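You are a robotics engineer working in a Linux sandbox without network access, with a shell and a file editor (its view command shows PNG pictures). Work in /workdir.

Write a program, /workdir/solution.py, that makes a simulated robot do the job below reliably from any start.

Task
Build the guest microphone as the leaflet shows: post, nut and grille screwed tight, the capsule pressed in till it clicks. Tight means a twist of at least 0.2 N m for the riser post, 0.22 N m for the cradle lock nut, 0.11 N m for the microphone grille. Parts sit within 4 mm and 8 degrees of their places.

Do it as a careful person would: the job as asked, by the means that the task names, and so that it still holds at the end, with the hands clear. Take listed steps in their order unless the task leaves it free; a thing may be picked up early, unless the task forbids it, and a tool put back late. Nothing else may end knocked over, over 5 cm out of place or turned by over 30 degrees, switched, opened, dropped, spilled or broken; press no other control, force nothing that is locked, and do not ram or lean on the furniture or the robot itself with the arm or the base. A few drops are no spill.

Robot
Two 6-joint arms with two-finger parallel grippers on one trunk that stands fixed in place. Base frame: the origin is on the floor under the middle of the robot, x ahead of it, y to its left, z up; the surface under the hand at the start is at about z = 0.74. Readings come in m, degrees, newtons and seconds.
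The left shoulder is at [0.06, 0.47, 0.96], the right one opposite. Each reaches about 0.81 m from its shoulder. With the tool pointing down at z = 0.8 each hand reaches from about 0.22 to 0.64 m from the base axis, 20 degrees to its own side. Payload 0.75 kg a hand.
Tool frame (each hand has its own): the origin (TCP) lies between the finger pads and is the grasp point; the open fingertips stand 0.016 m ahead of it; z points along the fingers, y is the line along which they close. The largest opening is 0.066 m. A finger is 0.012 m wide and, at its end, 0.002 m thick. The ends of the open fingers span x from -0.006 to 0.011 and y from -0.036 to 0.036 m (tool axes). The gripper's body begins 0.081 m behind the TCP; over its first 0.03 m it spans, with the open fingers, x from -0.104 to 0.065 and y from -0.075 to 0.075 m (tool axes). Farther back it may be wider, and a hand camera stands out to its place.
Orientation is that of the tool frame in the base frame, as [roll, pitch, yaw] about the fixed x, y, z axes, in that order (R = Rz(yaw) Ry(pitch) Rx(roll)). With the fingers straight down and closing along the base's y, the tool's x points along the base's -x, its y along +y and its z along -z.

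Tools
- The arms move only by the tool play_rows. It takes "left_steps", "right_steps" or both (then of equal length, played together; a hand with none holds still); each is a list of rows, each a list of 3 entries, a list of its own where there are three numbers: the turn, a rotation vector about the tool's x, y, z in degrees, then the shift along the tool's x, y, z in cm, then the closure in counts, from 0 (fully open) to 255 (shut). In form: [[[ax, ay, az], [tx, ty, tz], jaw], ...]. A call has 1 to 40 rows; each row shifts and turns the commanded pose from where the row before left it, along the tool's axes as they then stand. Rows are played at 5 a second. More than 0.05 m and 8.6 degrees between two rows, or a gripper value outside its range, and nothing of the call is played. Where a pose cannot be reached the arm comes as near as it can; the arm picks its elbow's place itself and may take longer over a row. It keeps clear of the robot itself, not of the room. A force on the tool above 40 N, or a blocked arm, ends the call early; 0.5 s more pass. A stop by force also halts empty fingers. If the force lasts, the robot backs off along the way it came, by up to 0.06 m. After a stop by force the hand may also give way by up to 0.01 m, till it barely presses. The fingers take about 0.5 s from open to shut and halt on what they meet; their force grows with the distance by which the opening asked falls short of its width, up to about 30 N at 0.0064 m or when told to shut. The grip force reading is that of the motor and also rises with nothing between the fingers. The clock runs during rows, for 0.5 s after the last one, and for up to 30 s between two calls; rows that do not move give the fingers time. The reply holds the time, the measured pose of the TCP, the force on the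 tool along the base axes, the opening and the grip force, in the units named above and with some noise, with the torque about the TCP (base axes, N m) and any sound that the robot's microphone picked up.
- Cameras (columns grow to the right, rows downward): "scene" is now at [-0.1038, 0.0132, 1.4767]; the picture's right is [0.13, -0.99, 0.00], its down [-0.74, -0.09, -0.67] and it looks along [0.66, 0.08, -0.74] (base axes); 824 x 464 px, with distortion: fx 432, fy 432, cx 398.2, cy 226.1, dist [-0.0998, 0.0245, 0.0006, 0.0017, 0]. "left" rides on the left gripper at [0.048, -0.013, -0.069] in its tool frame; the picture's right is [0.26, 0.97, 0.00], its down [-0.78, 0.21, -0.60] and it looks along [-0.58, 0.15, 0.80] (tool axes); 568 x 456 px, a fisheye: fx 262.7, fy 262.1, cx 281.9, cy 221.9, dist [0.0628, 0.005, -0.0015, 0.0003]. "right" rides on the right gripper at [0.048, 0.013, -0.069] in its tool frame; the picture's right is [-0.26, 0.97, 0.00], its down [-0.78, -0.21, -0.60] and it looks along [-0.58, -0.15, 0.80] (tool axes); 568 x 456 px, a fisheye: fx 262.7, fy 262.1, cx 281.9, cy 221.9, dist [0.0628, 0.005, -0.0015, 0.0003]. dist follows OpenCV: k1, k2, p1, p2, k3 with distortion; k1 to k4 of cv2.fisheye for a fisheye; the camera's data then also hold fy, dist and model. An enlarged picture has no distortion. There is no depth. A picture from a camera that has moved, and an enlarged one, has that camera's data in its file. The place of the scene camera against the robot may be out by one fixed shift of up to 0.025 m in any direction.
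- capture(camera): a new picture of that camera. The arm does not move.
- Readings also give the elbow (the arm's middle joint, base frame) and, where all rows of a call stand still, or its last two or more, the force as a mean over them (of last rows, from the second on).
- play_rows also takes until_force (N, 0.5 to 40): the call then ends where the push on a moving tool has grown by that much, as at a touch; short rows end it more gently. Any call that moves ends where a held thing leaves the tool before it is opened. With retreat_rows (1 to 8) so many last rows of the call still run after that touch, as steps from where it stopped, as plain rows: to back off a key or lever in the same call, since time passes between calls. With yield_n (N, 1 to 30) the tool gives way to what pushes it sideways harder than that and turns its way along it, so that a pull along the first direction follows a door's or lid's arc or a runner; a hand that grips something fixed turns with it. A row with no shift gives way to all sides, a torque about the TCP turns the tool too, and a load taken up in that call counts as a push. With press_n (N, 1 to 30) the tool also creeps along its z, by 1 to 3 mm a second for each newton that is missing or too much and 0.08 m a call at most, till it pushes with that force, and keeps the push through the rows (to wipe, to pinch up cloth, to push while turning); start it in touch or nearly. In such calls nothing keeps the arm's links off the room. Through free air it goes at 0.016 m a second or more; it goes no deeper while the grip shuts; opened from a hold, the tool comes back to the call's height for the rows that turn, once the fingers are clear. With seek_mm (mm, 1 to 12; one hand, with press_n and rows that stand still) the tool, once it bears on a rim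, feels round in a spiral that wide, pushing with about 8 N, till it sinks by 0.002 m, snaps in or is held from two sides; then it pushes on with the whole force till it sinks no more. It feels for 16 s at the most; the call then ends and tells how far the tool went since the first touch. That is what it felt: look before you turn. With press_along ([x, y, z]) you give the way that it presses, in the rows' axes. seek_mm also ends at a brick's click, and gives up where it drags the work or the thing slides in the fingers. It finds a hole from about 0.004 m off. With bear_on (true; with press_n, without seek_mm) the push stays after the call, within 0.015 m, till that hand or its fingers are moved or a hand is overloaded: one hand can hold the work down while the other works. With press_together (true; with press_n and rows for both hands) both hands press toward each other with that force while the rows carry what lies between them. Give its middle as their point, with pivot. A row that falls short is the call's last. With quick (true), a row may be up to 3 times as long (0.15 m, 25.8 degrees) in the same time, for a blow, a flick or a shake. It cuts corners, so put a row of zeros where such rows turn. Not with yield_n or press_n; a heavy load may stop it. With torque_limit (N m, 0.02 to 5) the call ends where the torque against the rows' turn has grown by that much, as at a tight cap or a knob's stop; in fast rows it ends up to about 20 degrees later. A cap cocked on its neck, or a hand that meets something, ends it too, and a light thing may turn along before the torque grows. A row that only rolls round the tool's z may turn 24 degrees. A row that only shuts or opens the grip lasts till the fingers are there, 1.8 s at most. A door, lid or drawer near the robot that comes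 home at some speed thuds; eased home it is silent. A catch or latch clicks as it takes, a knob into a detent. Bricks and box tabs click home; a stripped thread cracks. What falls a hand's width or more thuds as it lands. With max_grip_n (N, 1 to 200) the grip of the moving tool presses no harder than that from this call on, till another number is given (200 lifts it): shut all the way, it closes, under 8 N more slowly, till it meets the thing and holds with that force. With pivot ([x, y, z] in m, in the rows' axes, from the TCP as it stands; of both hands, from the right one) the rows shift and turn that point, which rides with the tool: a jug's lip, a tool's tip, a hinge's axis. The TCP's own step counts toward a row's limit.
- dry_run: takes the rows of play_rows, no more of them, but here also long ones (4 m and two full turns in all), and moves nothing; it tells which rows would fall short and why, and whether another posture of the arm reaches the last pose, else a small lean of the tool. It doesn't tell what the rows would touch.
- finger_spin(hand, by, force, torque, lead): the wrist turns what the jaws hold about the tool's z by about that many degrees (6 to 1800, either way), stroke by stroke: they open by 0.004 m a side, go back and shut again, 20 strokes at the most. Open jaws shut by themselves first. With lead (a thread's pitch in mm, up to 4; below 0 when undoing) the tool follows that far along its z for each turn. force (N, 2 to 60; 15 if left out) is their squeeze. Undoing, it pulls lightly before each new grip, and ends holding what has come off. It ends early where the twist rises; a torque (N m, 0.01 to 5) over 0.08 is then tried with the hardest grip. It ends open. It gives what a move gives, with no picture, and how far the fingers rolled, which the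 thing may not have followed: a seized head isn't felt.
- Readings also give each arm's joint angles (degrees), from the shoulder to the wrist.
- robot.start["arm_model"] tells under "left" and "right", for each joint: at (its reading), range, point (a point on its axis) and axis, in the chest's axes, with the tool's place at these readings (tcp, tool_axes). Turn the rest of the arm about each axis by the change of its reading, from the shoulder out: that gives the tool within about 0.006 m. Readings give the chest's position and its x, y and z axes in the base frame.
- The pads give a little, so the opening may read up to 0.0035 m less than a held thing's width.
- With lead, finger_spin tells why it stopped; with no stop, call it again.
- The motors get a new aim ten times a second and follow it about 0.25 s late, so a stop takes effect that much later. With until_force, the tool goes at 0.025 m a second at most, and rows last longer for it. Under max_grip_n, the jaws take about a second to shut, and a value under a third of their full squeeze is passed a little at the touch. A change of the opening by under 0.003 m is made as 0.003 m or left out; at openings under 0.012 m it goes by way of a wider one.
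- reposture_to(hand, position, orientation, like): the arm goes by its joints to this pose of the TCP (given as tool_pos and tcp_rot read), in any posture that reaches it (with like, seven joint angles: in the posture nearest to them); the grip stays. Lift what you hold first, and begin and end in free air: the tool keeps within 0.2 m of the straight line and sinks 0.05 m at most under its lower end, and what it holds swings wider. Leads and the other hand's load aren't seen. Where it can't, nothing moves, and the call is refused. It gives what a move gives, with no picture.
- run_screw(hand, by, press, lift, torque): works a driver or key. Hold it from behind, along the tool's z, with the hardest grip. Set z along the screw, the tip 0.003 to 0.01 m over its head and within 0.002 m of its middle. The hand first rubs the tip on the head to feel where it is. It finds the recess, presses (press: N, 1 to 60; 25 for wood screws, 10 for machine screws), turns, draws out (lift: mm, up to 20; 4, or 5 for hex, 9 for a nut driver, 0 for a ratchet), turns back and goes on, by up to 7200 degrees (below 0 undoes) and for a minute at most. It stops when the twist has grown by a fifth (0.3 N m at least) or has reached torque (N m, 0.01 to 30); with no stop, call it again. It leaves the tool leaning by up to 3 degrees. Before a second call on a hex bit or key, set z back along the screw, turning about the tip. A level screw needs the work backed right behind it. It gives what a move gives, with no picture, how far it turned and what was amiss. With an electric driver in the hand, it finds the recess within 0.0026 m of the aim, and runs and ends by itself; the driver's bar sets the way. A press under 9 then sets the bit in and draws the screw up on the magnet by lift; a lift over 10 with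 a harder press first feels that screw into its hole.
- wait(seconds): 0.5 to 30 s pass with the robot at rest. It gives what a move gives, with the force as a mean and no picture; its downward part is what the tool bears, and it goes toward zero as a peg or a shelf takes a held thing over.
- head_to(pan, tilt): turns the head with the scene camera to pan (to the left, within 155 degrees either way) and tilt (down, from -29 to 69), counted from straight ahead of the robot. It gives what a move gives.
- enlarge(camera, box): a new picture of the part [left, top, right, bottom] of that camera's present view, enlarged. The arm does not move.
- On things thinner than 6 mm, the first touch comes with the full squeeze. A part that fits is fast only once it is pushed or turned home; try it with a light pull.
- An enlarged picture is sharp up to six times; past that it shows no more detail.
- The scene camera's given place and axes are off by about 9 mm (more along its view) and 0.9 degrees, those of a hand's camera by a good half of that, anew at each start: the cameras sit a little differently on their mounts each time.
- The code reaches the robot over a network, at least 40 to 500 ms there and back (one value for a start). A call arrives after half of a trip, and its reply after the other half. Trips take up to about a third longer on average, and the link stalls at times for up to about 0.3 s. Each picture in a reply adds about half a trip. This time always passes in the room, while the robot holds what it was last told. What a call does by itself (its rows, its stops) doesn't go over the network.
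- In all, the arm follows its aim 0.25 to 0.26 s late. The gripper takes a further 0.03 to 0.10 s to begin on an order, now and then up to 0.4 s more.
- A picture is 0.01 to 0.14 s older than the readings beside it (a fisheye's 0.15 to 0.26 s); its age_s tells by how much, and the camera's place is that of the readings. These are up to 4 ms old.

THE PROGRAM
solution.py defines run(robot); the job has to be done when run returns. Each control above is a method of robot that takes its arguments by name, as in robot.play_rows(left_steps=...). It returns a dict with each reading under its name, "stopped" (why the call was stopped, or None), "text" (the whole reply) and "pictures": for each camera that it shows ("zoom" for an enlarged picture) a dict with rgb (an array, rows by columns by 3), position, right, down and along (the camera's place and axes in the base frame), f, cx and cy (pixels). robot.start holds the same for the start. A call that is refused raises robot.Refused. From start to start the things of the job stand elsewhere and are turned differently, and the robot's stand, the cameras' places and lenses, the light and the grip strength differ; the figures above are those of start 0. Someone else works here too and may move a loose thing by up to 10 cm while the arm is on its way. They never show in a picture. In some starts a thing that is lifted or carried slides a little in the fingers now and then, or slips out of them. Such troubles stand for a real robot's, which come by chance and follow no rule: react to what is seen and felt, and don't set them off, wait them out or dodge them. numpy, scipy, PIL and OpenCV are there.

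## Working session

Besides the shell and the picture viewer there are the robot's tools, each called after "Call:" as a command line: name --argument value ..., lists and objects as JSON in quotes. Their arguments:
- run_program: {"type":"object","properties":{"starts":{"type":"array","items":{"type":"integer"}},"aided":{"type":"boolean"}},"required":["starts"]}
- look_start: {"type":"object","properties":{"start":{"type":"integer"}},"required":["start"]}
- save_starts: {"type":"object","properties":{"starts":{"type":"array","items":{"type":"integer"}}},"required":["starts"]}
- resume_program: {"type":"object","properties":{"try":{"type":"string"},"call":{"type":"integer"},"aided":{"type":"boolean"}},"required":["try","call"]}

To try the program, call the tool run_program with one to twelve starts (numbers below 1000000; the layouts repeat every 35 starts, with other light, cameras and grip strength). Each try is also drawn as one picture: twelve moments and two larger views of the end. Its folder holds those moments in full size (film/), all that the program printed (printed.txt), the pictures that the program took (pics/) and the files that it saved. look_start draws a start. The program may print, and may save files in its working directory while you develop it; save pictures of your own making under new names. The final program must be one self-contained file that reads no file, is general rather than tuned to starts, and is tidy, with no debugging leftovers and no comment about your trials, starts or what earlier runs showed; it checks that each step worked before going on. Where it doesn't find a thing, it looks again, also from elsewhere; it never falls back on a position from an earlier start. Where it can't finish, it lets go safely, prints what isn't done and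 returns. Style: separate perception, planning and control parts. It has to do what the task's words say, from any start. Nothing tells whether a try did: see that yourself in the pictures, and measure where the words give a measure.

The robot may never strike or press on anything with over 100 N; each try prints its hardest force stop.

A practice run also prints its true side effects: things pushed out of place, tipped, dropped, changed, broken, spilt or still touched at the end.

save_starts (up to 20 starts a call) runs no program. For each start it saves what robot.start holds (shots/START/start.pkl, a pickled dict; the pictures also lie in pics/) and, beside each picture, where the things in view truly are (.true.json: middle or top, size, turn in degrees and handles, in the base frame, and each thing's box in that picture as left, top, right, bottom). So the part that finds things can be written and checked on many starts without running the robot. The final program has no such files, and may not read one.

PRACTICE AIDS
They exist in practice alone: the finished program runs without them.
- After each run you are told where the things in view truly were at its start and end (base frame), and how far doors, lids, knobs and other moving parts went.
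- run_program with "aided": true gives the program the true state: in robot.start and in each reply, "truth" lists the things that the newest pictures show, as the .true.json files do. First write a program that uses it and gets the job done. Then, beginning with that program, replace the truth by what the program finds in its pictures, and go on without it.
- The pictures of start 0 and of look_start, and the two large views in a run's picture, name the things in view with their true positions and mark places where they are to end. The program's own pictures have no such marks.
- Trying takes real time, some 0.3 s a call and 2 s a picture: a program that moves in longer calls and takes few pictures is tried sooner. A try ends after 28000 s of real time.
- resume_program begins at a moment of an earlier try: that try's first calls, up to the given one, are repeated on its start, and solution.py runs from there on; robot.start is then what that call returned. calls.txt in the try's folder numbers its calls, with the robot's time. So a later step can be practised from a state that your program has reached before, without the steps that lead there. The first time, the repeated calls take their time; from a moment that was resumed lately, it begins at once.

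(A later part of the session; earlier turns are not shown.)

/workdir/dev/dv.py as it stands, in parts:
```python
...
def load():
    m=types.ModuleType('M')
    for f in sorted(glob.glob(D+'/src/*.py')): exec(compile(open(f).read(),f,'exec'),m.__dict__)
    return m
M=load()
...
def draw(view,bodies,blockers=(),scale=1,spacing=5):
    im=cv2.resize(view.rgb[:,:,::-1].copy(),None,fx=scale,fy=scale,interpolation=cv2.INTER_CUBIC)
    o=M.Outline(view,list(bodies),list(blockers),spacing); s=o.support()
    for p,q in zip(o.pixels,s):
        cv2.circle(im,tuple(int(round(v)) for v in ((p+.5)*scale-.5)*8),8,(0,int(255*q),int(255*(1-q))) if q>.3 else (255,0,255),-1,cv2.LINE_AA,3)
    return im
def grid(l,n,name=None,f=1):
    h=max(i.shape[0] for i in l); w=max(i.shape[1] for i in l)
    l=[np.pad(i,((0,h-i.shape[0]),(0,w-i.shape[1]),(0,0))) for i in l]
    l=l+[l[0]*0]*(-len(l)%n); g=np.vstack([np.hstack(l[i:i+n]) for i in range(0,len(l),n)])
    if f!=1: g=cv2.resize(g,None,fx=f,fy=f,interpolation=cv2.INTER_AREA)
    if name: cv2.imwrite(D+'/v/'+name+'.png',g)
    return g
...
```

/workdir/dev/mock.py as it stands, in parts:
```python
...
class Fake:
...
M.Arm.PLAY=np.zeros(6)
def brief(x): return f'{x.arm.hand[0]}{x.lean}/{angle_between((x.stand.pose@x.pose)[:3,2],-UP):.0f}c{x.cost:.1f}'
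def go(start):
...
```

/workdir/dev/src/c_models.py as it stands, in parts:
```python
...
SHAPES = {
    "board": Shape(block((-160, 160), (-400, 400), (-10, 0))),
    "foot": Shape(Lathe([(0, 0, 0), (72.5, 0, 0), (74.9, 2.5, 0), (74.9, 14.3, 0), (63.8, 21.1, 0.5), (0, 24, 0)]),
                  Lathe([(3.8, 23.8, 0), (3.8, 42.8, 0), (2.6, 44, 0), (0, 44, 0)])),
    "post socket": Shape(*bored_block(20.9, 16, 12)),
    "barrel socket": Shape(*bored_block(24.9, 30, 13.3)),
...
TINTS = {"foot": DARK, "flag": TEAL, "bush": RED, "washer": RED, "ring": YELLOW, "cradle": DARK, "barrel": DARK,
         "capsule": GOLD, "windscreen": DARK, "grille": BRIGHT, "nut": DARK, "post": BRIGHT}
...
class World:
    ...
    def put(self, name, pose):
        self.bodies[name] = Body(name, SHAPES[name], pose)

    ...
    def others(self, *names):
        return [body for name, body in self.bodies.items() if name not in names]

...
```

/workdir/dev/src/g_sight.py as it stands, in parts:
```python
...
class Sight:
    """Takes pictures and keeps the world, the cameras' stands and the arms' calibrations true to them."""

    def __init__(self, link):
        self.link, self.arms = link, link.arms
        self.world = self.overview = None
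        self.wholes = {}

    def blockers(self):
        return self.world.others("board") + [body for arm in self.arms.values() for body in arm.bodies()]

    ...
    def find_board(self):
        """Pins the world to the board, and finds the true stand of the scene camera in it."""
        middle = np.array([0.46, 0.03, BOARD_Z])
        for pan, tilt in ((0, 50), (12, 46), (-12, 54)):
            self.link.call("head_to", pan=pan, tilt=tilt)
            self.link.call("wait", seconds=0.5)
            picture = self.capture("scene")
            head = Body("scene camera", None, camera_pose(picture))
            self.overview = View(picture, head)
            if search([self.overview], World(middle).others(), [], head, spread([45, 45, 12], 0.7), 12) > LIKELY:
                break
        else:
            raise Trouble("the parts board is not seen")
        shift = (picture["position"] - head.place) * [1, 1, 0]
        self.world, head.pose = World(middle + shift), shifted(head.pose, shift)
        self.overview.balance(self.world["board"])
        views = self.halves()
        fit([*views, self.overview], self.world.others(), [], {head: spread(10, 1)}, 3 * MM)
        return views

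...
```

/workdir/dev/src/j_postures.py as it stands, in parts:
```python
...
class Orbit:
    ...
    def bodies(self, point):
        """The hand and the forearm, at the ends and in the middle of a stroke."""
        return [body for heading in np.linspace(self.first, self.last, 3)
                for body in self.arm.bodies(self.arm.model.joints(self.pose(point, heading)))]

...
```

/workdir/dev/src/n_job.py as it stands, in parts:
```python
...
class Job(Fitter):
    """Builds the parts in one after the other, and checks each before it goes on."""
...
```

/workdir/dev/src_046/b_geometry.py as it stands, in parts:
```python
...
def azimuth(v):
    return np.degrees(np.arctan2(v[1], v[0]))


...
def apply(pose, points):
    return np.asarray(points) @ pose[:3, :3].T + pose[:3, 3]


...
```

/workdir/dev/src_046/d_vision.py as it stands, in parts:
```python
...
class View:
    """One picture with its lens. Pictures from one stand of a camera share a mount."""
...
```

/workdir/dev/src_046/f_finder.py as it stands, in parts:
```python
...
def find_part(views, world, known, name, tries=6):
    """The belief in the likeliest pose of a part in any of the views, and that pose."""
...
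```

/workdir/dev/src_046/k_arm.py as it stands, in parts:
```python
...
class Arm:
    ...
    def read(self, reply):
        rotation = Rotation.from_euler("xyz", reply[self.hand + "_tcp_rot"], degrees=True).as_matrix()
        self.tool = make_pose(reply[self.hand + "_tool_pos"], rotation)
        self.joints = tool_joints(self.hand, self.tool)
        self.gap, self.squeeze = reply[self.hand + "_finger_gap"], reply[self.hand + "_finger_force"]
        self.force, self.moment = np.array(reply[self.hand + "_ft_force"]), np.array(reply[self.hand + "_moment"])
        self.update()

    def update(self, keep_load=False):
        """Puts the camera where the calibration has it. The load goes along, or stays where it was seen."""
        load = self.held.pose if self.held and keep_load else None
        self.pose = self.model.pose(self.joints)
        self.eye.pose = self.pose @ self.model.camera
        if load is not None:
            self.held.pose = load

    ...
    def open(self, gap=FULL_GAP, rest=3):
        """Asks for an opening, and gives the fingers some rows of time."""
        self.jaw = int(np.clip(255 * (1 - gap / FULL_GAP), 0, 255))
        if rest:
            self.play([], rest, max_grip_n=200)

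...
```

```bash
cd /workdir/dev; export OPENBLAS_NUM_THREADS=1; cat /workdir/runs/046_start48/pics/006_scene.json; echo; cat > off.py <<'E'
"""rebuilds the world of a tidy run from its head pictures"""
import sys,glob,json,pickle,time,numpy as np,cv2,dv
from dv import M
sys.modules['M']=M
globals().update({k:v for k,v in M.__dict__.items() if not k.startswith('__')})
np.set_printoptions(precision=2,suppress=True,linewidth=200)
src=open('mock.py').read(); exec(src[src.index('F0='):src.index('def brief(')])
def pic(f):
    d=json.load(open(f)); d={k:(np.array(v) if isinstance(v,list) else v) for k,v in d.items()}; d['rgb']=cv2.imread(f[:-4]+'png')[:,:,::-1].copy(); return d
def files(run): return sorted(glob.glob(f'/workdir/runs/{run}/pics/*.json'),key=lambda f:int(f.split('/')[-1].split('_')[0]))
def job(run):
    J=Job(Fake()); fs=[f for f in files(run) if '/000_' not in f]; q=list(fs)
    def call(control,**k):
        if control in('capture','enlarge'):
            p=pic(q.pop(0)); return {'pictures':{'scene':p,'zoom':p}}
    real=J.link.call; J.link.call=call; v=J.sight.find_board(); J.link.call=real
    heads=[f for f in fs if 'zoom' in f and json.load(open(f))['position'][2]>1.4]
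    return J,v,heads
def view(J,f): return View(pic(f),J.sight.overview.mount,J.sight.overview.board_tone)
def survey(J,views,names):
    W=J.world
    for n in names:
        b,p=find_part(views,W,[W['board'],*J.sight.blockers()],n)
        print(n,round(b,2),None if p is None else (apply(p,SHAPES[n].middle)*1e3,p[:3,2],round(azimuth(p[:3,0]))))
        if b>.45: W.put(n,p)
E
cat > t1.py <<'E'
from off import *
J,v,H=job('046_start48'); W=J.world; print(W['board'].place)
print([(h.split('/')[-1],json.load(open(h))['f']) for h in H])
vs=[view(J,f) for f in H[-2:]]
survey(J,vs,[n for n in TINTS if n not in('washer','post')])
pickle.dump({n:b.pose for n,b in W.bodies.items()},open('w48.pkl','wb'))
dv.grid([dv.draw(x,W.others('board'),W.others('board'),1.5) for x in vs],1,'a')
E
python t1.py
```

```text
{"position": [-0.1058, -0.0001, 1.473], "right": [-0.0005, -1.0, 0.0], "down": [-0.7667, 0.0003, -0.6421], "along": [0.6421, -0.0003, -0.7667], "f": 325.0, "cx": 398.2, "cy": 226.1, "fy": 325.0, "dist": [-0.0998, 0.0245, 0.0006, 0.0017, 0], "model": "radial", "age_s": 0.021}
[ 0.46 -0.01  0.75]
[('007_zoom.json', 970.4), ('008_zoom.json', 979.9), ('009_zoom.json', 1928.1), ('011_zoom.json', 1872.0), ('012_zoom.json', 1844.2), ('013_zoom.json', 1912.0), ('014_zoom.json', 1912.0), ('016_zoom.json', 1848.4), ('018_zoom.json', 1819.8), ('020_zoom.json', 1880.3), ('021_zoom.json', 1907.5), ('022_zoom.json', 1880.3), ('024_zoom.json', 1886.5), ('025_zoom.json', 1903.0), ('142_zoom.json', 970.4), ('143_zoom.json', 979.9), ('144_zoom.json', 1900.8), ('150_zoom.json', 970.4), ('151_zoom.json', 979.9), ('152_zoom.json', 1900.8), ('431_zoom.json', 970.4), ('432_zoom.json', 979.9), ('433_zoom.json', 1823.3), ('445_zoom.json', 970.4), ('446_zoom.json', 979.9), ('447_zoom.json', 1824.5),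 ('462_zoom.json', 970.4), ('463_zoom.json', 979.9), ('464_zoom.json', 1810.7), ('476_zoom.json', 970.4), ('477_zoom.json', 979.9), ('478_zoom.json', 1819.1), ('488_zoom.json', 970.4), ('489_zoom.json', 979.9), ('490_zoom.json', 1810.7), ('501_zoom.json', 970.4), ('502_zoom.json', 979.9), ('503_zoom.json', 1824.5), ('507_zoom.json', 970.4), ('508_zoom.json', 979.9), ('511_zoom.json', 970.4), ('512_zoom.json', 979.9), ('515_zoom.json', 970.4), ('516_zoom.json', 979.9), ('519_zoom.json', 970.4), ('520_zoom.json', 979.9), ('523_zoom.json', 970.4), ('524_zoom.json', 979.9), ('527_zoom.json', 970.4), ('528_zoom.json', 979.9), ('531_zoom.json', 970.4), ('532_zoom.json', 979.9), ('535_zoom.json', 970.4), ('536_zoom.json', 979.9), ('539_zoom.json', 970.4), ('540_zoom.json', 979.9), ('544_zoom.json', 970.4), ('545_zoom.json', 979.9)]
foot 0.7 (array([499.04, -14.43, 772.02]), array([-0.,  0.,  1.]), 0)
flag 0.79 (array([ 403.48, -239.21,  766.  ]), array([-0.,  0.,  1.]), 90)
bush 0.83 (array([497.68, 346.06, 762.5 ]), array([-0.,  0.,  1.]), 0)
ring 0.73 (array([ 623.34, -110.07,  754.01]), array([0.47, 0.01, 0.88]), 0)
cradle 0.6 (array([290.65, 326.21, 781.75]), array([ 0.87, -0.  ,  0.49]), -85)
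barrel 0.77 (array([ 341.09, -392.22,  809.03]), array([ 0., -0.,  1.]), 0)
capsule 0.79 (array([ 318.92, -234.51,  761.4 ]), array([ 0.41, -0.91,  0.  ]), -156)
windscreen 0.8 (array([568.44, 120.91, 775.8 ]), array([-0.,  0.,  1.]), 0)
grille 0.75 (array([ 509.83, -320.26,  773.65]), array([0., 0., 1.]), 0)
nut 0.83 (array([540.3 , 266.78, 756.5 ]), array([ 0., -0.,  1.]), 0)
```

View /workdir/dev/v/a.png

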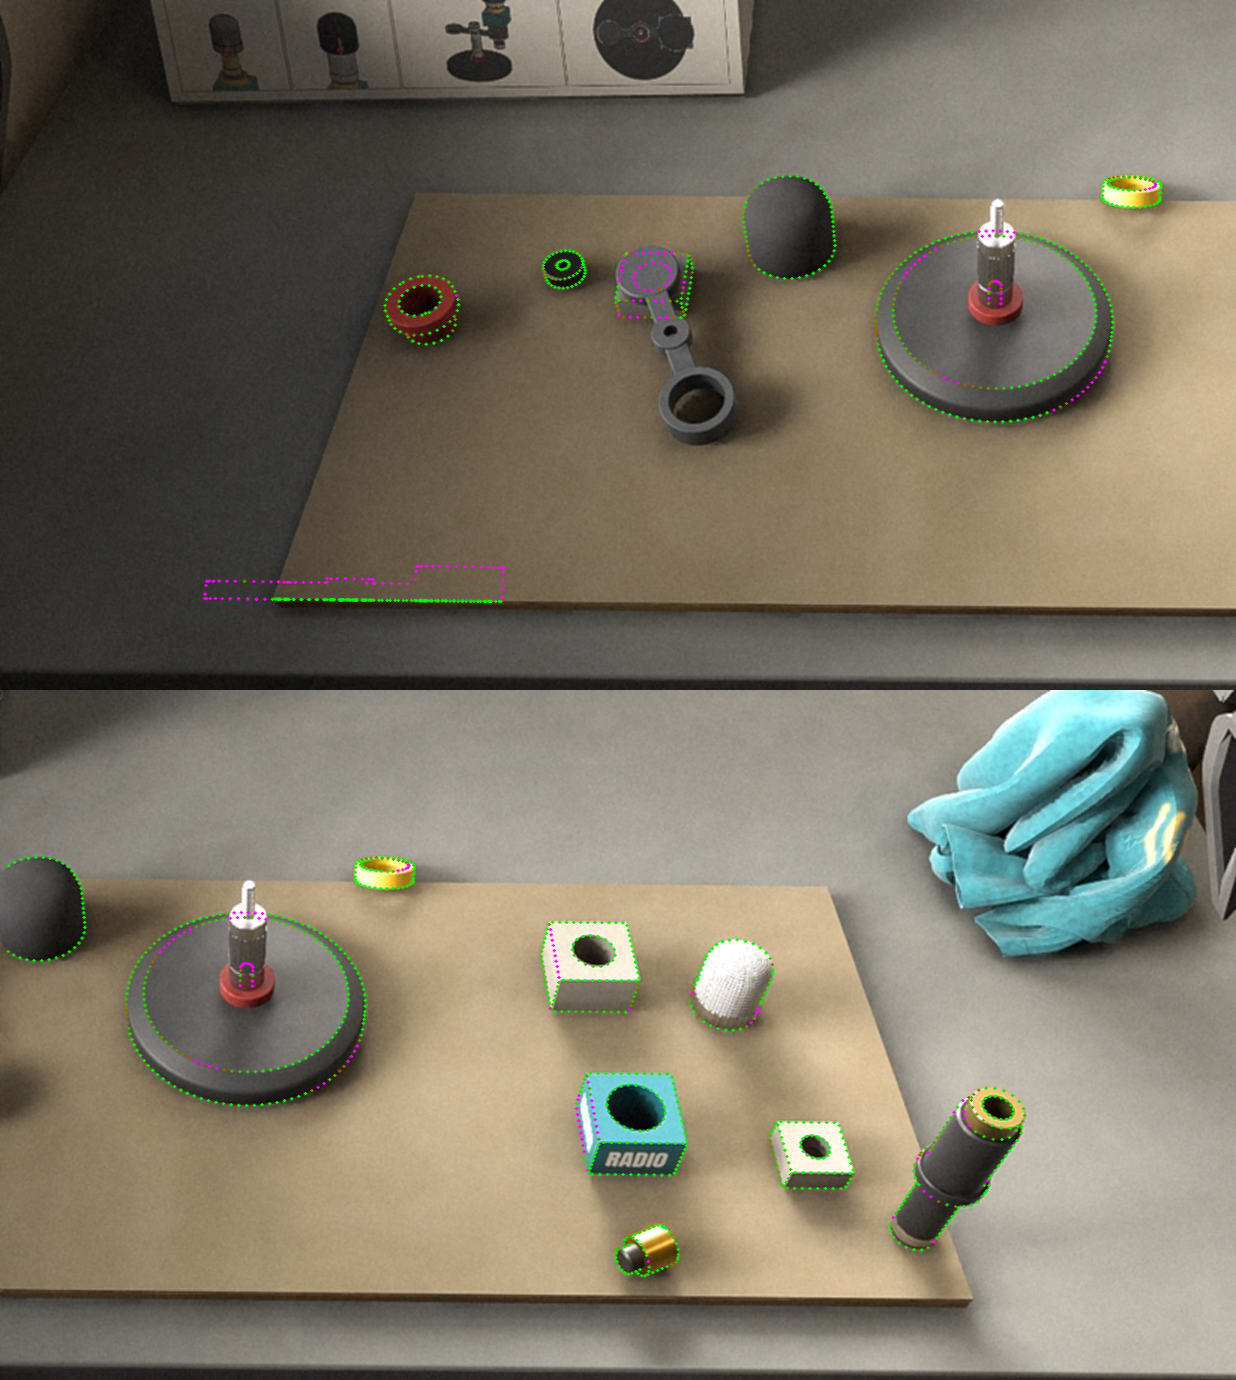

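```bash
cd /workdir/dev; sed -n 90,240p src/d_vision.py; cd /workdir/runs/046_start48/pics; for f in 433 447 464 478 490 503; do cat ${f}_zoom.json; echo; done; ls | sed -n '/^42[0-9]/,/^46/p' | grep png | tr '\n' ' '
```

```text
        if cell not in self.edge_maps:
            gx, gy = (cv2.Sobel(np.log(self.tone), cv2.CV_32F, *d, scale=0.125) for d in ((1, 0), (0, 1)))
            xx, xy, yy = (cv2.transform(a * b, np.ones((1, 3))) for a, b in ((gx, gx), (gx, gy), (gy, gy)))
            along, across = cv2.GaussianBlur(xx - yy, (0, 0), 1), cv2.GaussianBlur(2 * xy, (0, 0), 1)
            strength = np.hypot(along, across) + 1e-9
            clear, maps = self.clarity(np.sqrt(strength) * 0.7), []
            for angle in np.arange(8) * np.pi / 4:
                match = (float(np.cos(angle)) * along + float(np.sin(angle)) * across) / strength
                wide = cv2.dilate(clear * np.maximum(match, 0) ** 2, np.ones((cell | 1, cell | 1)))
                maps.append(np.pad(cv2.GaussianBlur(wide[::cell, ::cell], (0, 0), 0.7), 1))
            self.edge_maps[cell] = np.array(maps)
        return self.edge_maps[cell]


class Outline:
    """The edge points of some bodies that a view should show."""

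    def __init__(self, view, bodies, blockers, spacing):
        self.view, self.bodies = view, bodies
        eye, pieces = view.mount.place, [np.zeros((0, 11))]
        for index, body in enumerate(bodies):
            if view.may_show(body):
                pose = body.pose
                turn = pose[:3, :3].T
                step = min(spacing * view.pixel_size(body.middle), body.shape.radius / 5)
                for solid in body.shape.solids:
                    points, tangents, weights, offsets = solid.outline(apply(inverse(pose), eye), step)
                    pieces.append(np.c_[apply(pose, points), tangents @ turn, offsets @ turn, weights,
                                        np.full(len(points), index)])
        rows = np.vstack(pieces)
        rows = rows[view.shows(view.project(rows[:, :3]))]
        for body in filter(view.may_show, dict.fromkeys([*bodies, *blockers])):
            rays = rows[:, :3] + rows[:, 6:9] - eye
            rows = rows[body.depth(eye, rays) > 1 - 0.8 * MM / np.linalg.norm(rays, axis=1)]
        self.points, self.weights, self.owner = rows[:, :3], rows[:, 9], rows[:, 10].astype(int)
        self.pixels = view.project(self.points)
        self.by_shift = np.stack([(view.project(self.points + 1e-5 * e) - self.pixels) / 1e-5 for e in np.eye(3)], 2)
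        self.along = unit(np.einsum("nij,nj->ni", self.by_shift, rows[:, 3:6]))
        self.across = self.along[:, ::-1] * [1, -1]

    def flow(self, body):
        """How the pixels move with a twist of a body or a camera's mount, and of all that ride on it."""
        sign = np.array([body in each.chain() for each in self.bodies], float)[self.owner] - (body is self.view.mount)
        by_turn = np.radians(np.cross((self.points - body.place)[:, None], self.by_shift))
        return np.concatenate([self.by_shift, by_turn], axis=2) * sign[:, None, None]

    def edges(self, reach):
        """Offsets and clarity of the clearest picture edges across each point, within reach pixels."""
        steps = np.arange(-reach - 2, reach + 3.0)
        line = self.pixels[:, None] + steps[:, None] * self.across[:, None]
        tone = sum(self.view.sample(self.view.tone, line + k * self.along[:, None]) for k in (-1.5, 0, 1.5)) / 3
        slope = np.linalg.norm(tone[:, 2:] - tone[:, :-2], axis=2) / 2
        left, middle, right = slope[:, :-2], slope[:, 1:-1], slope[:, 2:]
        peaks = np.where((middle > left) & (middle >= right), middle, 0) / tone[:, 2:-2].mean(axis=2)
        offsets = steps[2:-2] + 0.5 * (left - right) / np.minimum(left - 2 * middle + right, -1e-6)
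        best = np.argsort(-peaks, axis=1)[:, :3]
        peaks = np.take_along_axis(peaks, best, 1)
        return np.take_along_axis(offsets, best, 1), self.view.clarity(peaks) * np.sqrt(peaks / (peaks[:, :1] + 1e-9))

    def slack(self):
        """How far in pixels a true edge may lie from the drawn one."""
        return np.hypot(0.6, 0.2 * MM / self.view.pixel_size(self.points))

    def support(self):
        """For each point, how well the picture bears it out (0 to 1)."""
        if len(self.points) == 0:
            return np.zeros(0)
        slack = 1.5 * self.slack()[:, None]
        offsets, clarity = self.edges(int(np.ceil(2 * slack.max())))
        return (clarity * np.exp(-0.5 * (offsets / slack) ** 2)).max(axis=1)

    def quality(self):
        return float(self.support() @ self.weights / (self.weights.sum() + 3))

    def scan(self, body, twists, cell):
        """How well the outline would lie on picture edges after each of many twists of the body."""
        maps = self.view.edge_map(cell)
        moved = (self.pixels[..., None] + self.flow(body) @ twists.T) / cell + 1.5
        column = moved[:, 0].clip(0, maps.shape[2] - 1).astype(int)
        row = moved[:, 1].clip(0, maps.shape[1] - 1).astype(int)
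        way = np.round(np.arctan2(self.across[:, 1], self.across[:, 0]) / (np.pi / 8)).astype(int) % 8
        return self.weights @ maps[way[:, None], row, column] / (self.weights.sum() + 3)


def fit(views, bodies, blockers, free, reach, spacing=5.0, priors=None):
    """Moves the free bodies and mounts till the outlines of the bodies lie on picture edges.

    free maps each to the spread of its offset about its prior, by default its present
    offset. reach is how far the outlines may be off at first. Returns the covariance
    of each one's twist.
    """
    movers = sorted(free, key=lambda body: -len(body.chain()))
    priors = [(priors or {}).get(body, body.offset) for body in movers]
    stiffness = np.zeros((6 * len(movers),) * 2)
    for i, body in enumerate(movers):
        stiffness[6 * i:6 * i + 6, 6 * i:6 * i + 6] = information(free[body])
    normal, last = stiffness, False
    while not last:
        last = reach <= 0.6 * MM
        terms = []
        for view in views:
            outline = Outline(view, bodies, blockers, spacing)
            if len(outline.points):
                slack = outline.slack()
                width = np.maximum(slack, 0.5 * reach / view.pixel_size(outline.points)).clip(0, 25)
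                offsets, clarity = outline.edges(int(np.ceil(2.2 * np.percentile(width, 90))))
                flow = np.hstack([np.einsum("ni,nij->nj", outline.across, outline.flow(body)) for body in movers])
                terms.append((flow, offsets, clarity * outline.weights[:, None], slack, width))
        if not terms:
            break
        flow, offsets, clarity, slack, width = (np.concatenate(column) for column in zip(*terms))
        strayed = np.concatenate([twist_between(body.placed(prior), body.pose) for prior, body in zip(priors, movers)])
        twist = np.zeros(len(strayed))
        for narrowing in (1, 0.85, 0.7, 0.55, 0.45):
            scale = np.maximum(slack, width * narrowing)[:, None]
            weights = clarity * np.exp(-0.5 * ((offsets - (flow @ twist)[:, None]) / scale) ** 2)
            pick = weights.argmax(axis=1)[:, None]
            weights = (np.take_along_axis(weights, pick, 1) / (2 * scale) ** 2)
            normal = stiffness + flow.T @ (flow * weights)
            twist = np.linalg.solve(normal, flow.T @ (np.take_along_axis(offsets, pick, 1) * weights)[:, 0]
                                    - stiffness @ strayed)
        for i, body in enumerate(movers):
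            body.pose = nudged(body.pose, twist[6 * i:6 * i + 6])
        reach *= 0.45
    covariance = np.linalg.inv(normal)
    return {body: covariance[6 * i:6 * i + 6, 6 * i:6 * i + 6] for i, body in enumerate(movers)}


def information(deviation):
    """The inverse covariance of a twist, from six standard deviations or from a covariance."""
    return np.diag(1 / np.maximum(deviation, 1e-6) ** 2) if np.ndim(deviation) == 1 else np.linalg.inv(deviation)


def twist_grid(*ranges):
    """All twists from (index, limit, step) ranges of their components."""
    axes = [np.arange(-int(limit / step), int(limit / step) + 1) * step for _, limit, step in ranges]
    twists = np.zeros((np.prod([len(axis) for axis in axes]), 6))
    twists[:, [index for index, _, _ in ranges]] = np.stack(np.meshgrid(*axes), axis=-1).reshape(-1, len(axes))
    return twists


def best_apart(scores, twists, apart, count):
    """The best few twists that differ from each other by at least the given twist."""
    scores, chosen = scores.copy(), []
    while len(chosen) < count and scores.max() > 0:
        chosen.append(scores.argmax())
        scores[(abs(twists - twists[chosen[-1]]) <= apart).all(axis=1)] = 0
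    return chosen

{"position": [-0.1058, -0.0001, 1.473], "right": [-0.0005, -1.0, 0.0], "down": [-0.7667, 0.0003, -0.6421], "along": [0.6421, -0.0003, -0.7667], "f": 1823.3, "cx": 1203.1, "cy": -47.5, "age_s": 0.018}
{"position": [-0.1058, -0.0001, 1.473], "right": [-0.0005, -1.0, 0.0], "down": [-0.7667, 0.0003, -0.6421], "along": [0.6421, -0.0003, -0.7667], "f": 1824.5, "cx": 1197.6, "cy": -47.7, "age_s": 0.038}
{"position": [-0.1058, -0.0001, 1.473], "right": [-0.0005, -1.0, 0.0], "down": [-0.7667, 0.0003, -0.6421], "along": [0.6421, -0.0003, -0.7667], "f": 1810.7, "cx": 1194.8, "cy": -45.6, "age_s": 0.032}
{"position": [-0.1058, -0.0001, 1.473], "right": [-0.0005, -1.0, 0.0], "down": [-0.7667, 0.0003, -0.6421], "along": [0.6421, -0.0003, -0.7667], "f": 1819.1, "cx": 1195.6, "cy": -50.0, "age_s": 0.044}
{"position": [-0.1058, -0.0001, 1.473], "right": [-0.0005, -1.0, 0.0], "down": [-0.7667, 0.0003, -0.6421], "along": [0.6421, -0.0003, -0.7667], "f": 1810.7, "cx": 1194.8, "cy": -45.6, "age_s": 0.028}
{"position": [-0.1058, -0.0001, 1.473], "right": [-0.0005, -1.0, 0.0], "down": [-0.7667, 0.0003, -0.6421], "along": [0.6421, -0.0003, -0.7667], "f": 1824.5, "cx": 1197.6, "cy": -47.7, "age_s": 0.042}
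```

```bash
cd /workdir/dev; sed -n 236,245p src/d_vision.py; grep -n "def search" -A40 src/*.py | cut -d- -f3- | head -60; grep -n "def quality" -A8 src/e_calibration.py src/d_vision.py | tail -12; cd /workdir/runs/046_start48/pics; ls | grep png | sort -n | awk -F_ '$1>=405 && $1<=510' | tr '\n' ' '
```

```text
        scores[(abs(twists - twists[chosen[-1]]) <= apart).all(axis=1)] = 0
    return chosen

src/e_calibration.py:3:def search(views, bodies, blockers, body, deviation, tries=5, samples=6000):
    """Finds one of the bodies, or the mount, anywhere within a wide spread. Returns the quality of the fit."""
    root = np.linalg.cholesky(np.linalg.inv(information(deviation)))
    draws = np.random.default_rng(0).normal(size=(samples, 6)) @ root.T
    prior, offset, view, found = body.pose, body.offset, views[0], []
    outline = Outline(view, bodies, blockers, 10)
    if len(outline.points) < 5:
        return 0.0
    flow = outline.flow(body).reshape(-1, 6)
    metric = 2 * flow.T @ flow / len(flow)
    cell = int(np.clip(np.sqrt(np.trace(root.T @ metric @ root)) / 6, 2, 8))
    scores = outline.scan(body, 1.4 * draws, cell)
    while len(found) < tries and scores.max() > 0:
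        twist = 1.4 * draws[scores.argmax()]
        apart = 1.4 * draws - twist
        scores[((apart @ metric) * apart).sum(axis=1) < (3 * cell) ** 2] = 0
        body.pose = nudged(prior, twist)
        near = Outline(view, bodies, blockers, 10)
        body.pose = nudged(body.pose, 0.3 * draws[near.scan(body, 0.3 * draws[:samples // 3], max(2, cell // 2)).argmax()])
        reach = 2 * cell * np.median(view.pixel_size(outline.points))
        for share in (1, 0.4):
            fit(views, bodies, blockers, {body: deviation}, share * reach, 7, {body: offset})
        found.append((quality(views, bodies, blockers), body.pose))
    best, body.pose = max(found, key=lambda entry: entry[0], default=(0.0, prior))
    return best


def quality(views, bodies, blockers):
    outlines = [Outline(view, bodies, blockers, 5) for view in views]
    return sum(o.support() @ o.weights for o in outlines) / (sum(o.weights.sum() for o in outlines) + 3)


# =============================================================================
# Perception: where a hand truly is
# =============================================================================

class Calibration:
    """How a hand truly lies against its readings, learnt from where its camera finds itself.

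    The errors are the zeros of the six joints, a twist of the arm's base and a
    twist of the hand on the wrist.
src/e_calibration.py-37-# =============================================================================
src/e_calibration.py-38-
--
src/d_vision.py:161:    def quality(self):
src/d_vision.py-162-        return float(self.support() @ self.weights / (self.weights.sum() + 3))
src/d_vision.py-163-
src/d_vision.py-164-    def scan(self, body, twists, cell):
src/d_vision.py-165-        """How well the outline would lie on picture edges after each of many twists of the body."""
src/d_vision.py-166-        maps = self.view.edge_map(cell)
src/d_vision.py-167-        moved = (self.pixels[..., None] + self.flow(body) @ twists.T) / cell + 1.5
src/d_vision.py-168-        column = moved[:, 0].clip(0, maps.shape[2] - 1).astype(int)
src/d_vision.py-169-        row = moved[:, 1].clip(0, maps.shape[1] - 1).astype(int)
415_right.png 417_left.png 418_zoom.png 431_zoom.png 432_zoom.png 433_zoom.png 436_left.png 438_right.png 439_left.png 440_zoom.png 441_left.png 442_right.png 445_zoom.png 446_zoom.png 447_zoom.png 450_left.png 452_left.png 454_left.png 456_right.png 459_left.png 462_zoom.png 463_zoom.png 464_zoom.png 466_left.png 468_right.png 469_left.png 470_zoom.png 471_left.png 472_right.png 476_zoom.png 477_zoom.png 478_zoom.png 480_left.png 482_left.png 484_left.png 488_zoom.png 489_zoom.png 490_zoom.png 492_left.png 494_right.png 495_left.png 496_zoom.png 497_left.png 498_right.png 501_zoom.png 502_zoom.png 503_zoom.png 507_zoom.png 508_zoom.png 
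```

```bash
cd /workdir/dev; cat > t2.py <<'E'
import cv2,glob,dv
d='/workdir/runs/046_start48/pics/'
fs=[f for f in sorted(glob.glob(d+'*.png')) if 405<=int(f.split('/')[-1][:3])<=466]
print([f.split('/')[-1] for f in fs])
dv.grid([cv2.resize(cv2.imread(f),None,fx=400/cv2.imread(f).shape[1],fy=400/cv2.imread(f).shape[1],interpolation=cv2.INTER_AREA) for f in fs],4,'a')
E
python t2.py
```

```text
['415_right.png', '417_left.png', '418_zoom.png', '431_zoom.png', '432_zoom.png', '433_zoom.png', '436_left.png', '438_right.png', '439_left.png', '440_zoom.png', '441_left.png', '442_right.png', '445_zoom.png', '446_zoom.png', '447_zoom.png', '450_left.png', '452_left.png', '454_left.png', '456_right.png', '459_left.png', '462_zoom.png', '463_zoom.png', '464_zoom.png', '466_left.png']
```

View /workdir/dev/v/a.png

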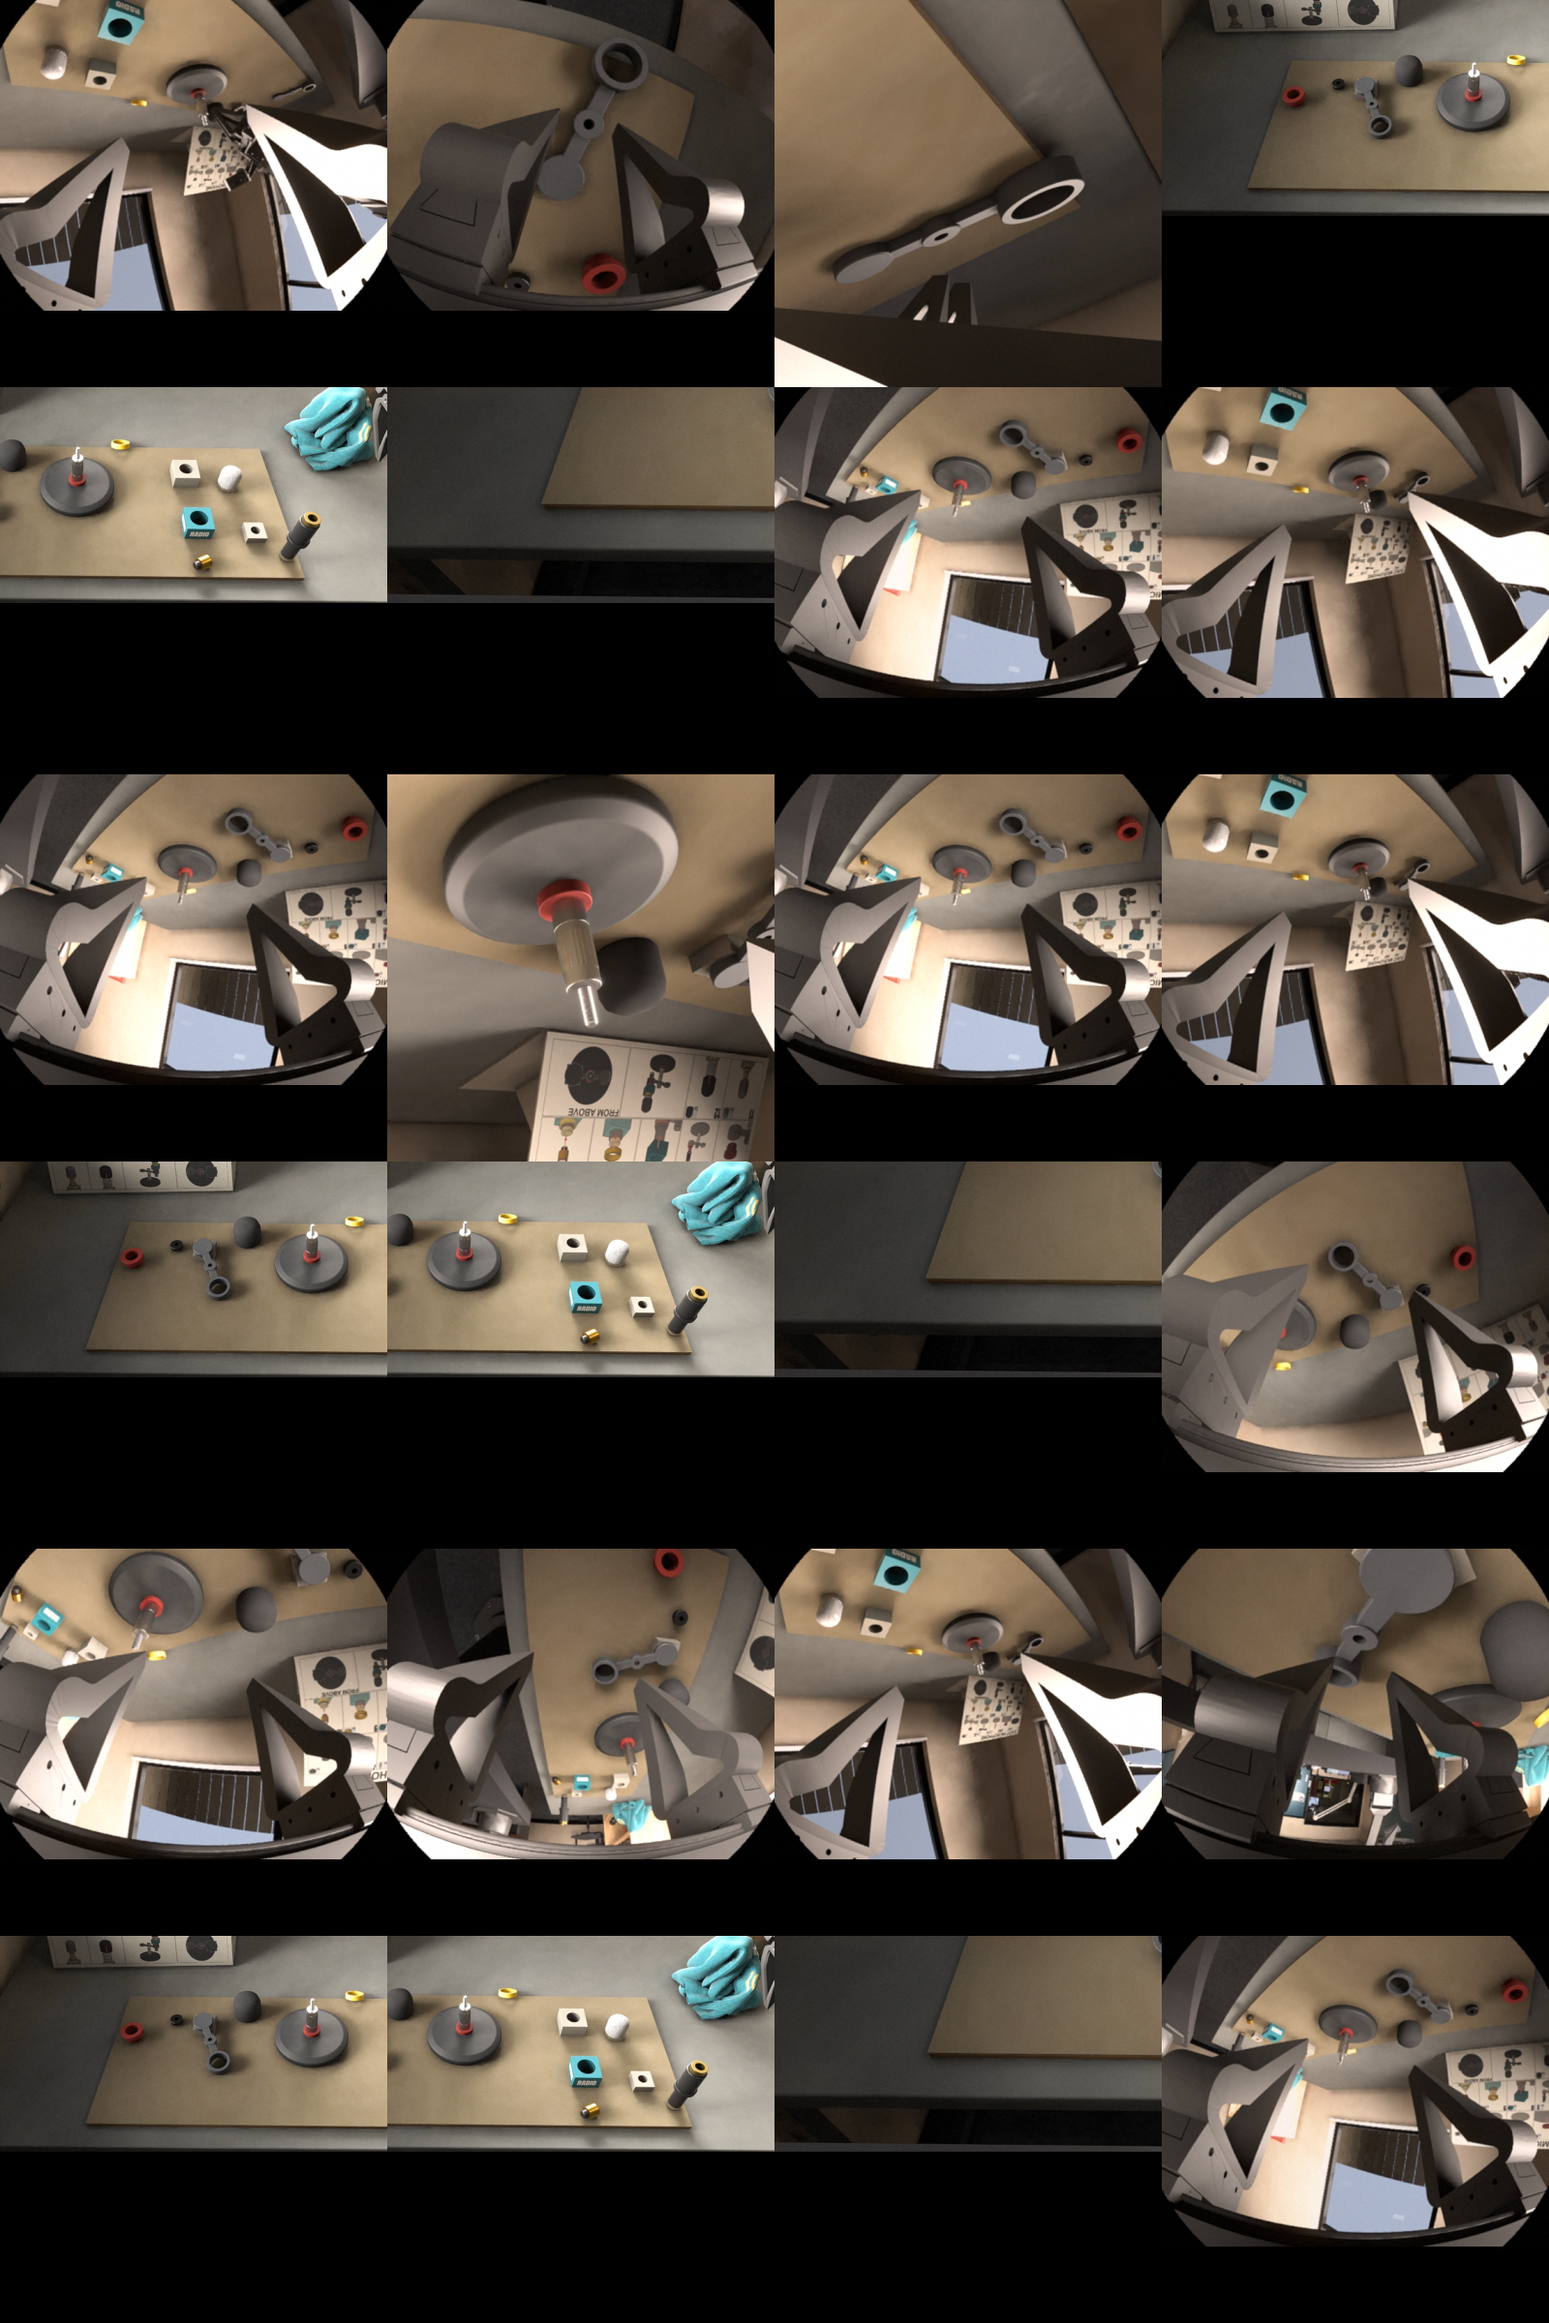

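```bash
cd /workdir/runs; ls 045_start30 | head -30; grep -n -i "cradle" 045_start31/dbg.txt | cut -c1-170 | head -40; cat /workdir/dev/wrapper.py; ls /workdir/dev
```

```text
calls.txt
ck_107_228.2.pkl
ck_1576_2976.5.pkl
ck_1653_3102.3.pkl
ck_379_759.8.pkl
ck_451_890.2.pkl
ck_770_1553.5.pkl
ck_816_1631.2.pkl
ck_880_1740.7.pkl
ck_912_1790.8.pkl
ck_948_1851.0.pkl
ck_995_1932.1.pkl
dbg.txt
film
film.png
o001_washer.jpg
o002_washer.jpg
o003_washer.jpg
o004_post.jpg
o005_post.jpg
o006_post.jpg
o007_post.jpg
o008_post.jpg
o009_post.jpg
o010_post.jpg
o011_post.jpg
o012_post.jpg
o013_post.jpg
o014_post.jpg
o015_post.jpg
1:survey foot flag bush washer ring cradle barrel capsule windscreen grille nut post cpu34
79:move cradle [369 t706]
80: plan_move <left cradle final=False lean 30 cam 0.5 h10.5 c1.1 [-36  33 109  34  57  41]> <left cradle final=True lean 30 cam 0.5 h10.5 c1.0 [ -41   40   74  -27   49 
81:  examine o024 cradle 0.73  
83: insert <left cradle final=True lean 30 cam 0.5 h10.5 c1.0 [ -41   40   74  -27   49 -113]> [380 t724]
84:   seek cradle
85:  examine o025 cradle 0.79  misfit s4.1 h34.7 t0.7 y-8.9
91:  seek cradle
92: examine o026 cradle 0.75  misfit s0.5 h0.3 t0.1 y-14.4
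93:** cradle misfit s0.5 h0.3 t0.1 y-14.4 
94:== checkpoint cradle call 421 t 794.6
113:swivel cradle 1 1.5 [594 t1205]
114:  seek cradle cpu13
115: examine o036 cradle 0.73  misfit s0.1 h0.1 t0.1 y-13.9 cpu14
116: examine o037 cradle 0.74  misfit s0.1 h0.1 t0.1 y1.3
144:examine o047 cradle 0.67  misfit s0.1 h0.0 t0.2 y-6.3
145: seek cradle cpu12
146:examine o048 cradle 0.73  misfit s0.1 h0.1 t0.0 y-6.1 cpu13
150:swivel cradle 2 1.5 [792 t1548]
151:  seek cradle cpu14
152: examine o050 cradle 0.73  misfit s0.1 h0.0 t0.1 y-6.1 cpu14
153: examine o051 cradle 0.72  misfit s0.1 h0.1 t0.2 y0.7
164:examine o055 cradle 0.66  misfit s0.1 h0.1 t0.2 y-3.3
283:  seek cradle cpu21
import sys; sys.path.insert(0,'/workdir/dev')
from hx import *
def run(robot):
    job,fresh=begin(robot,1)
    M.PATIENCE=3600
    M.print=lambda *a:(p('>>',*a),print(*a))
    w0=time.time(); c0=M.Link.call
    class Cap(Exception): pass
    def call(L,*a,**k):
        if time.time()-w0>9000: raise Cap()
        return c0(L,*a,**k)
    M.Link.call=call
    if not fresh:
        job.prepare=lambda:job.link.call('wait',seconds=.5)
        b0=job.build; job.build=lambda n: n in job.world.built or b0(n)
    try:
        try: job.assemble()
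        except Trouble as t: p('GIVE UP',t)
        job.stand_down()
    except Cap: p('WALL CAP')
    except Exception: p(traceback.format_exc()[-900:])
    p('END t',G['R'].last['time_s'],'cpu',round(time.process_time()),'wall',round(time.time()-w0),tru('foot',*PARTS))
P.json
__pycache__
a43.py
b43.py
ba0.py
ba1.py
ba_005_start1.pkl
ba_005_start19.pkl
ba_005_start4.pkl
ba_006_start1.pkl
ba_006_start18.pkl
ba_006_start2.pkl
c1.txt
c2.txt
c3.py
c4.py
c5.py
c6.py
cov.py
cov1.txt
cov2.py
dv.py
e1.py
e2.py
e3.py
e4.py
e5.py
ed.py
err.pkl
err.py
err2.py
ex.py
f0.pkl
f0.py
f1.py
f2.py
hx.py
log
m1.txt
m2.txt
mk.py
mk0.py
mock.py
o1
o2
off.py
see
shapes0.py
show1.py
src
src_042
src_043
src_044
src_045
src_046
src_old
t1.py
t10.py
t2.py
t3.py
t4.py
t5.py
t6.py
t7.py
t8.py
t9.py
t_cap.py
t_cl.py
t_hold.py
v
w48.pkl
wrapper.py
xl.py
```

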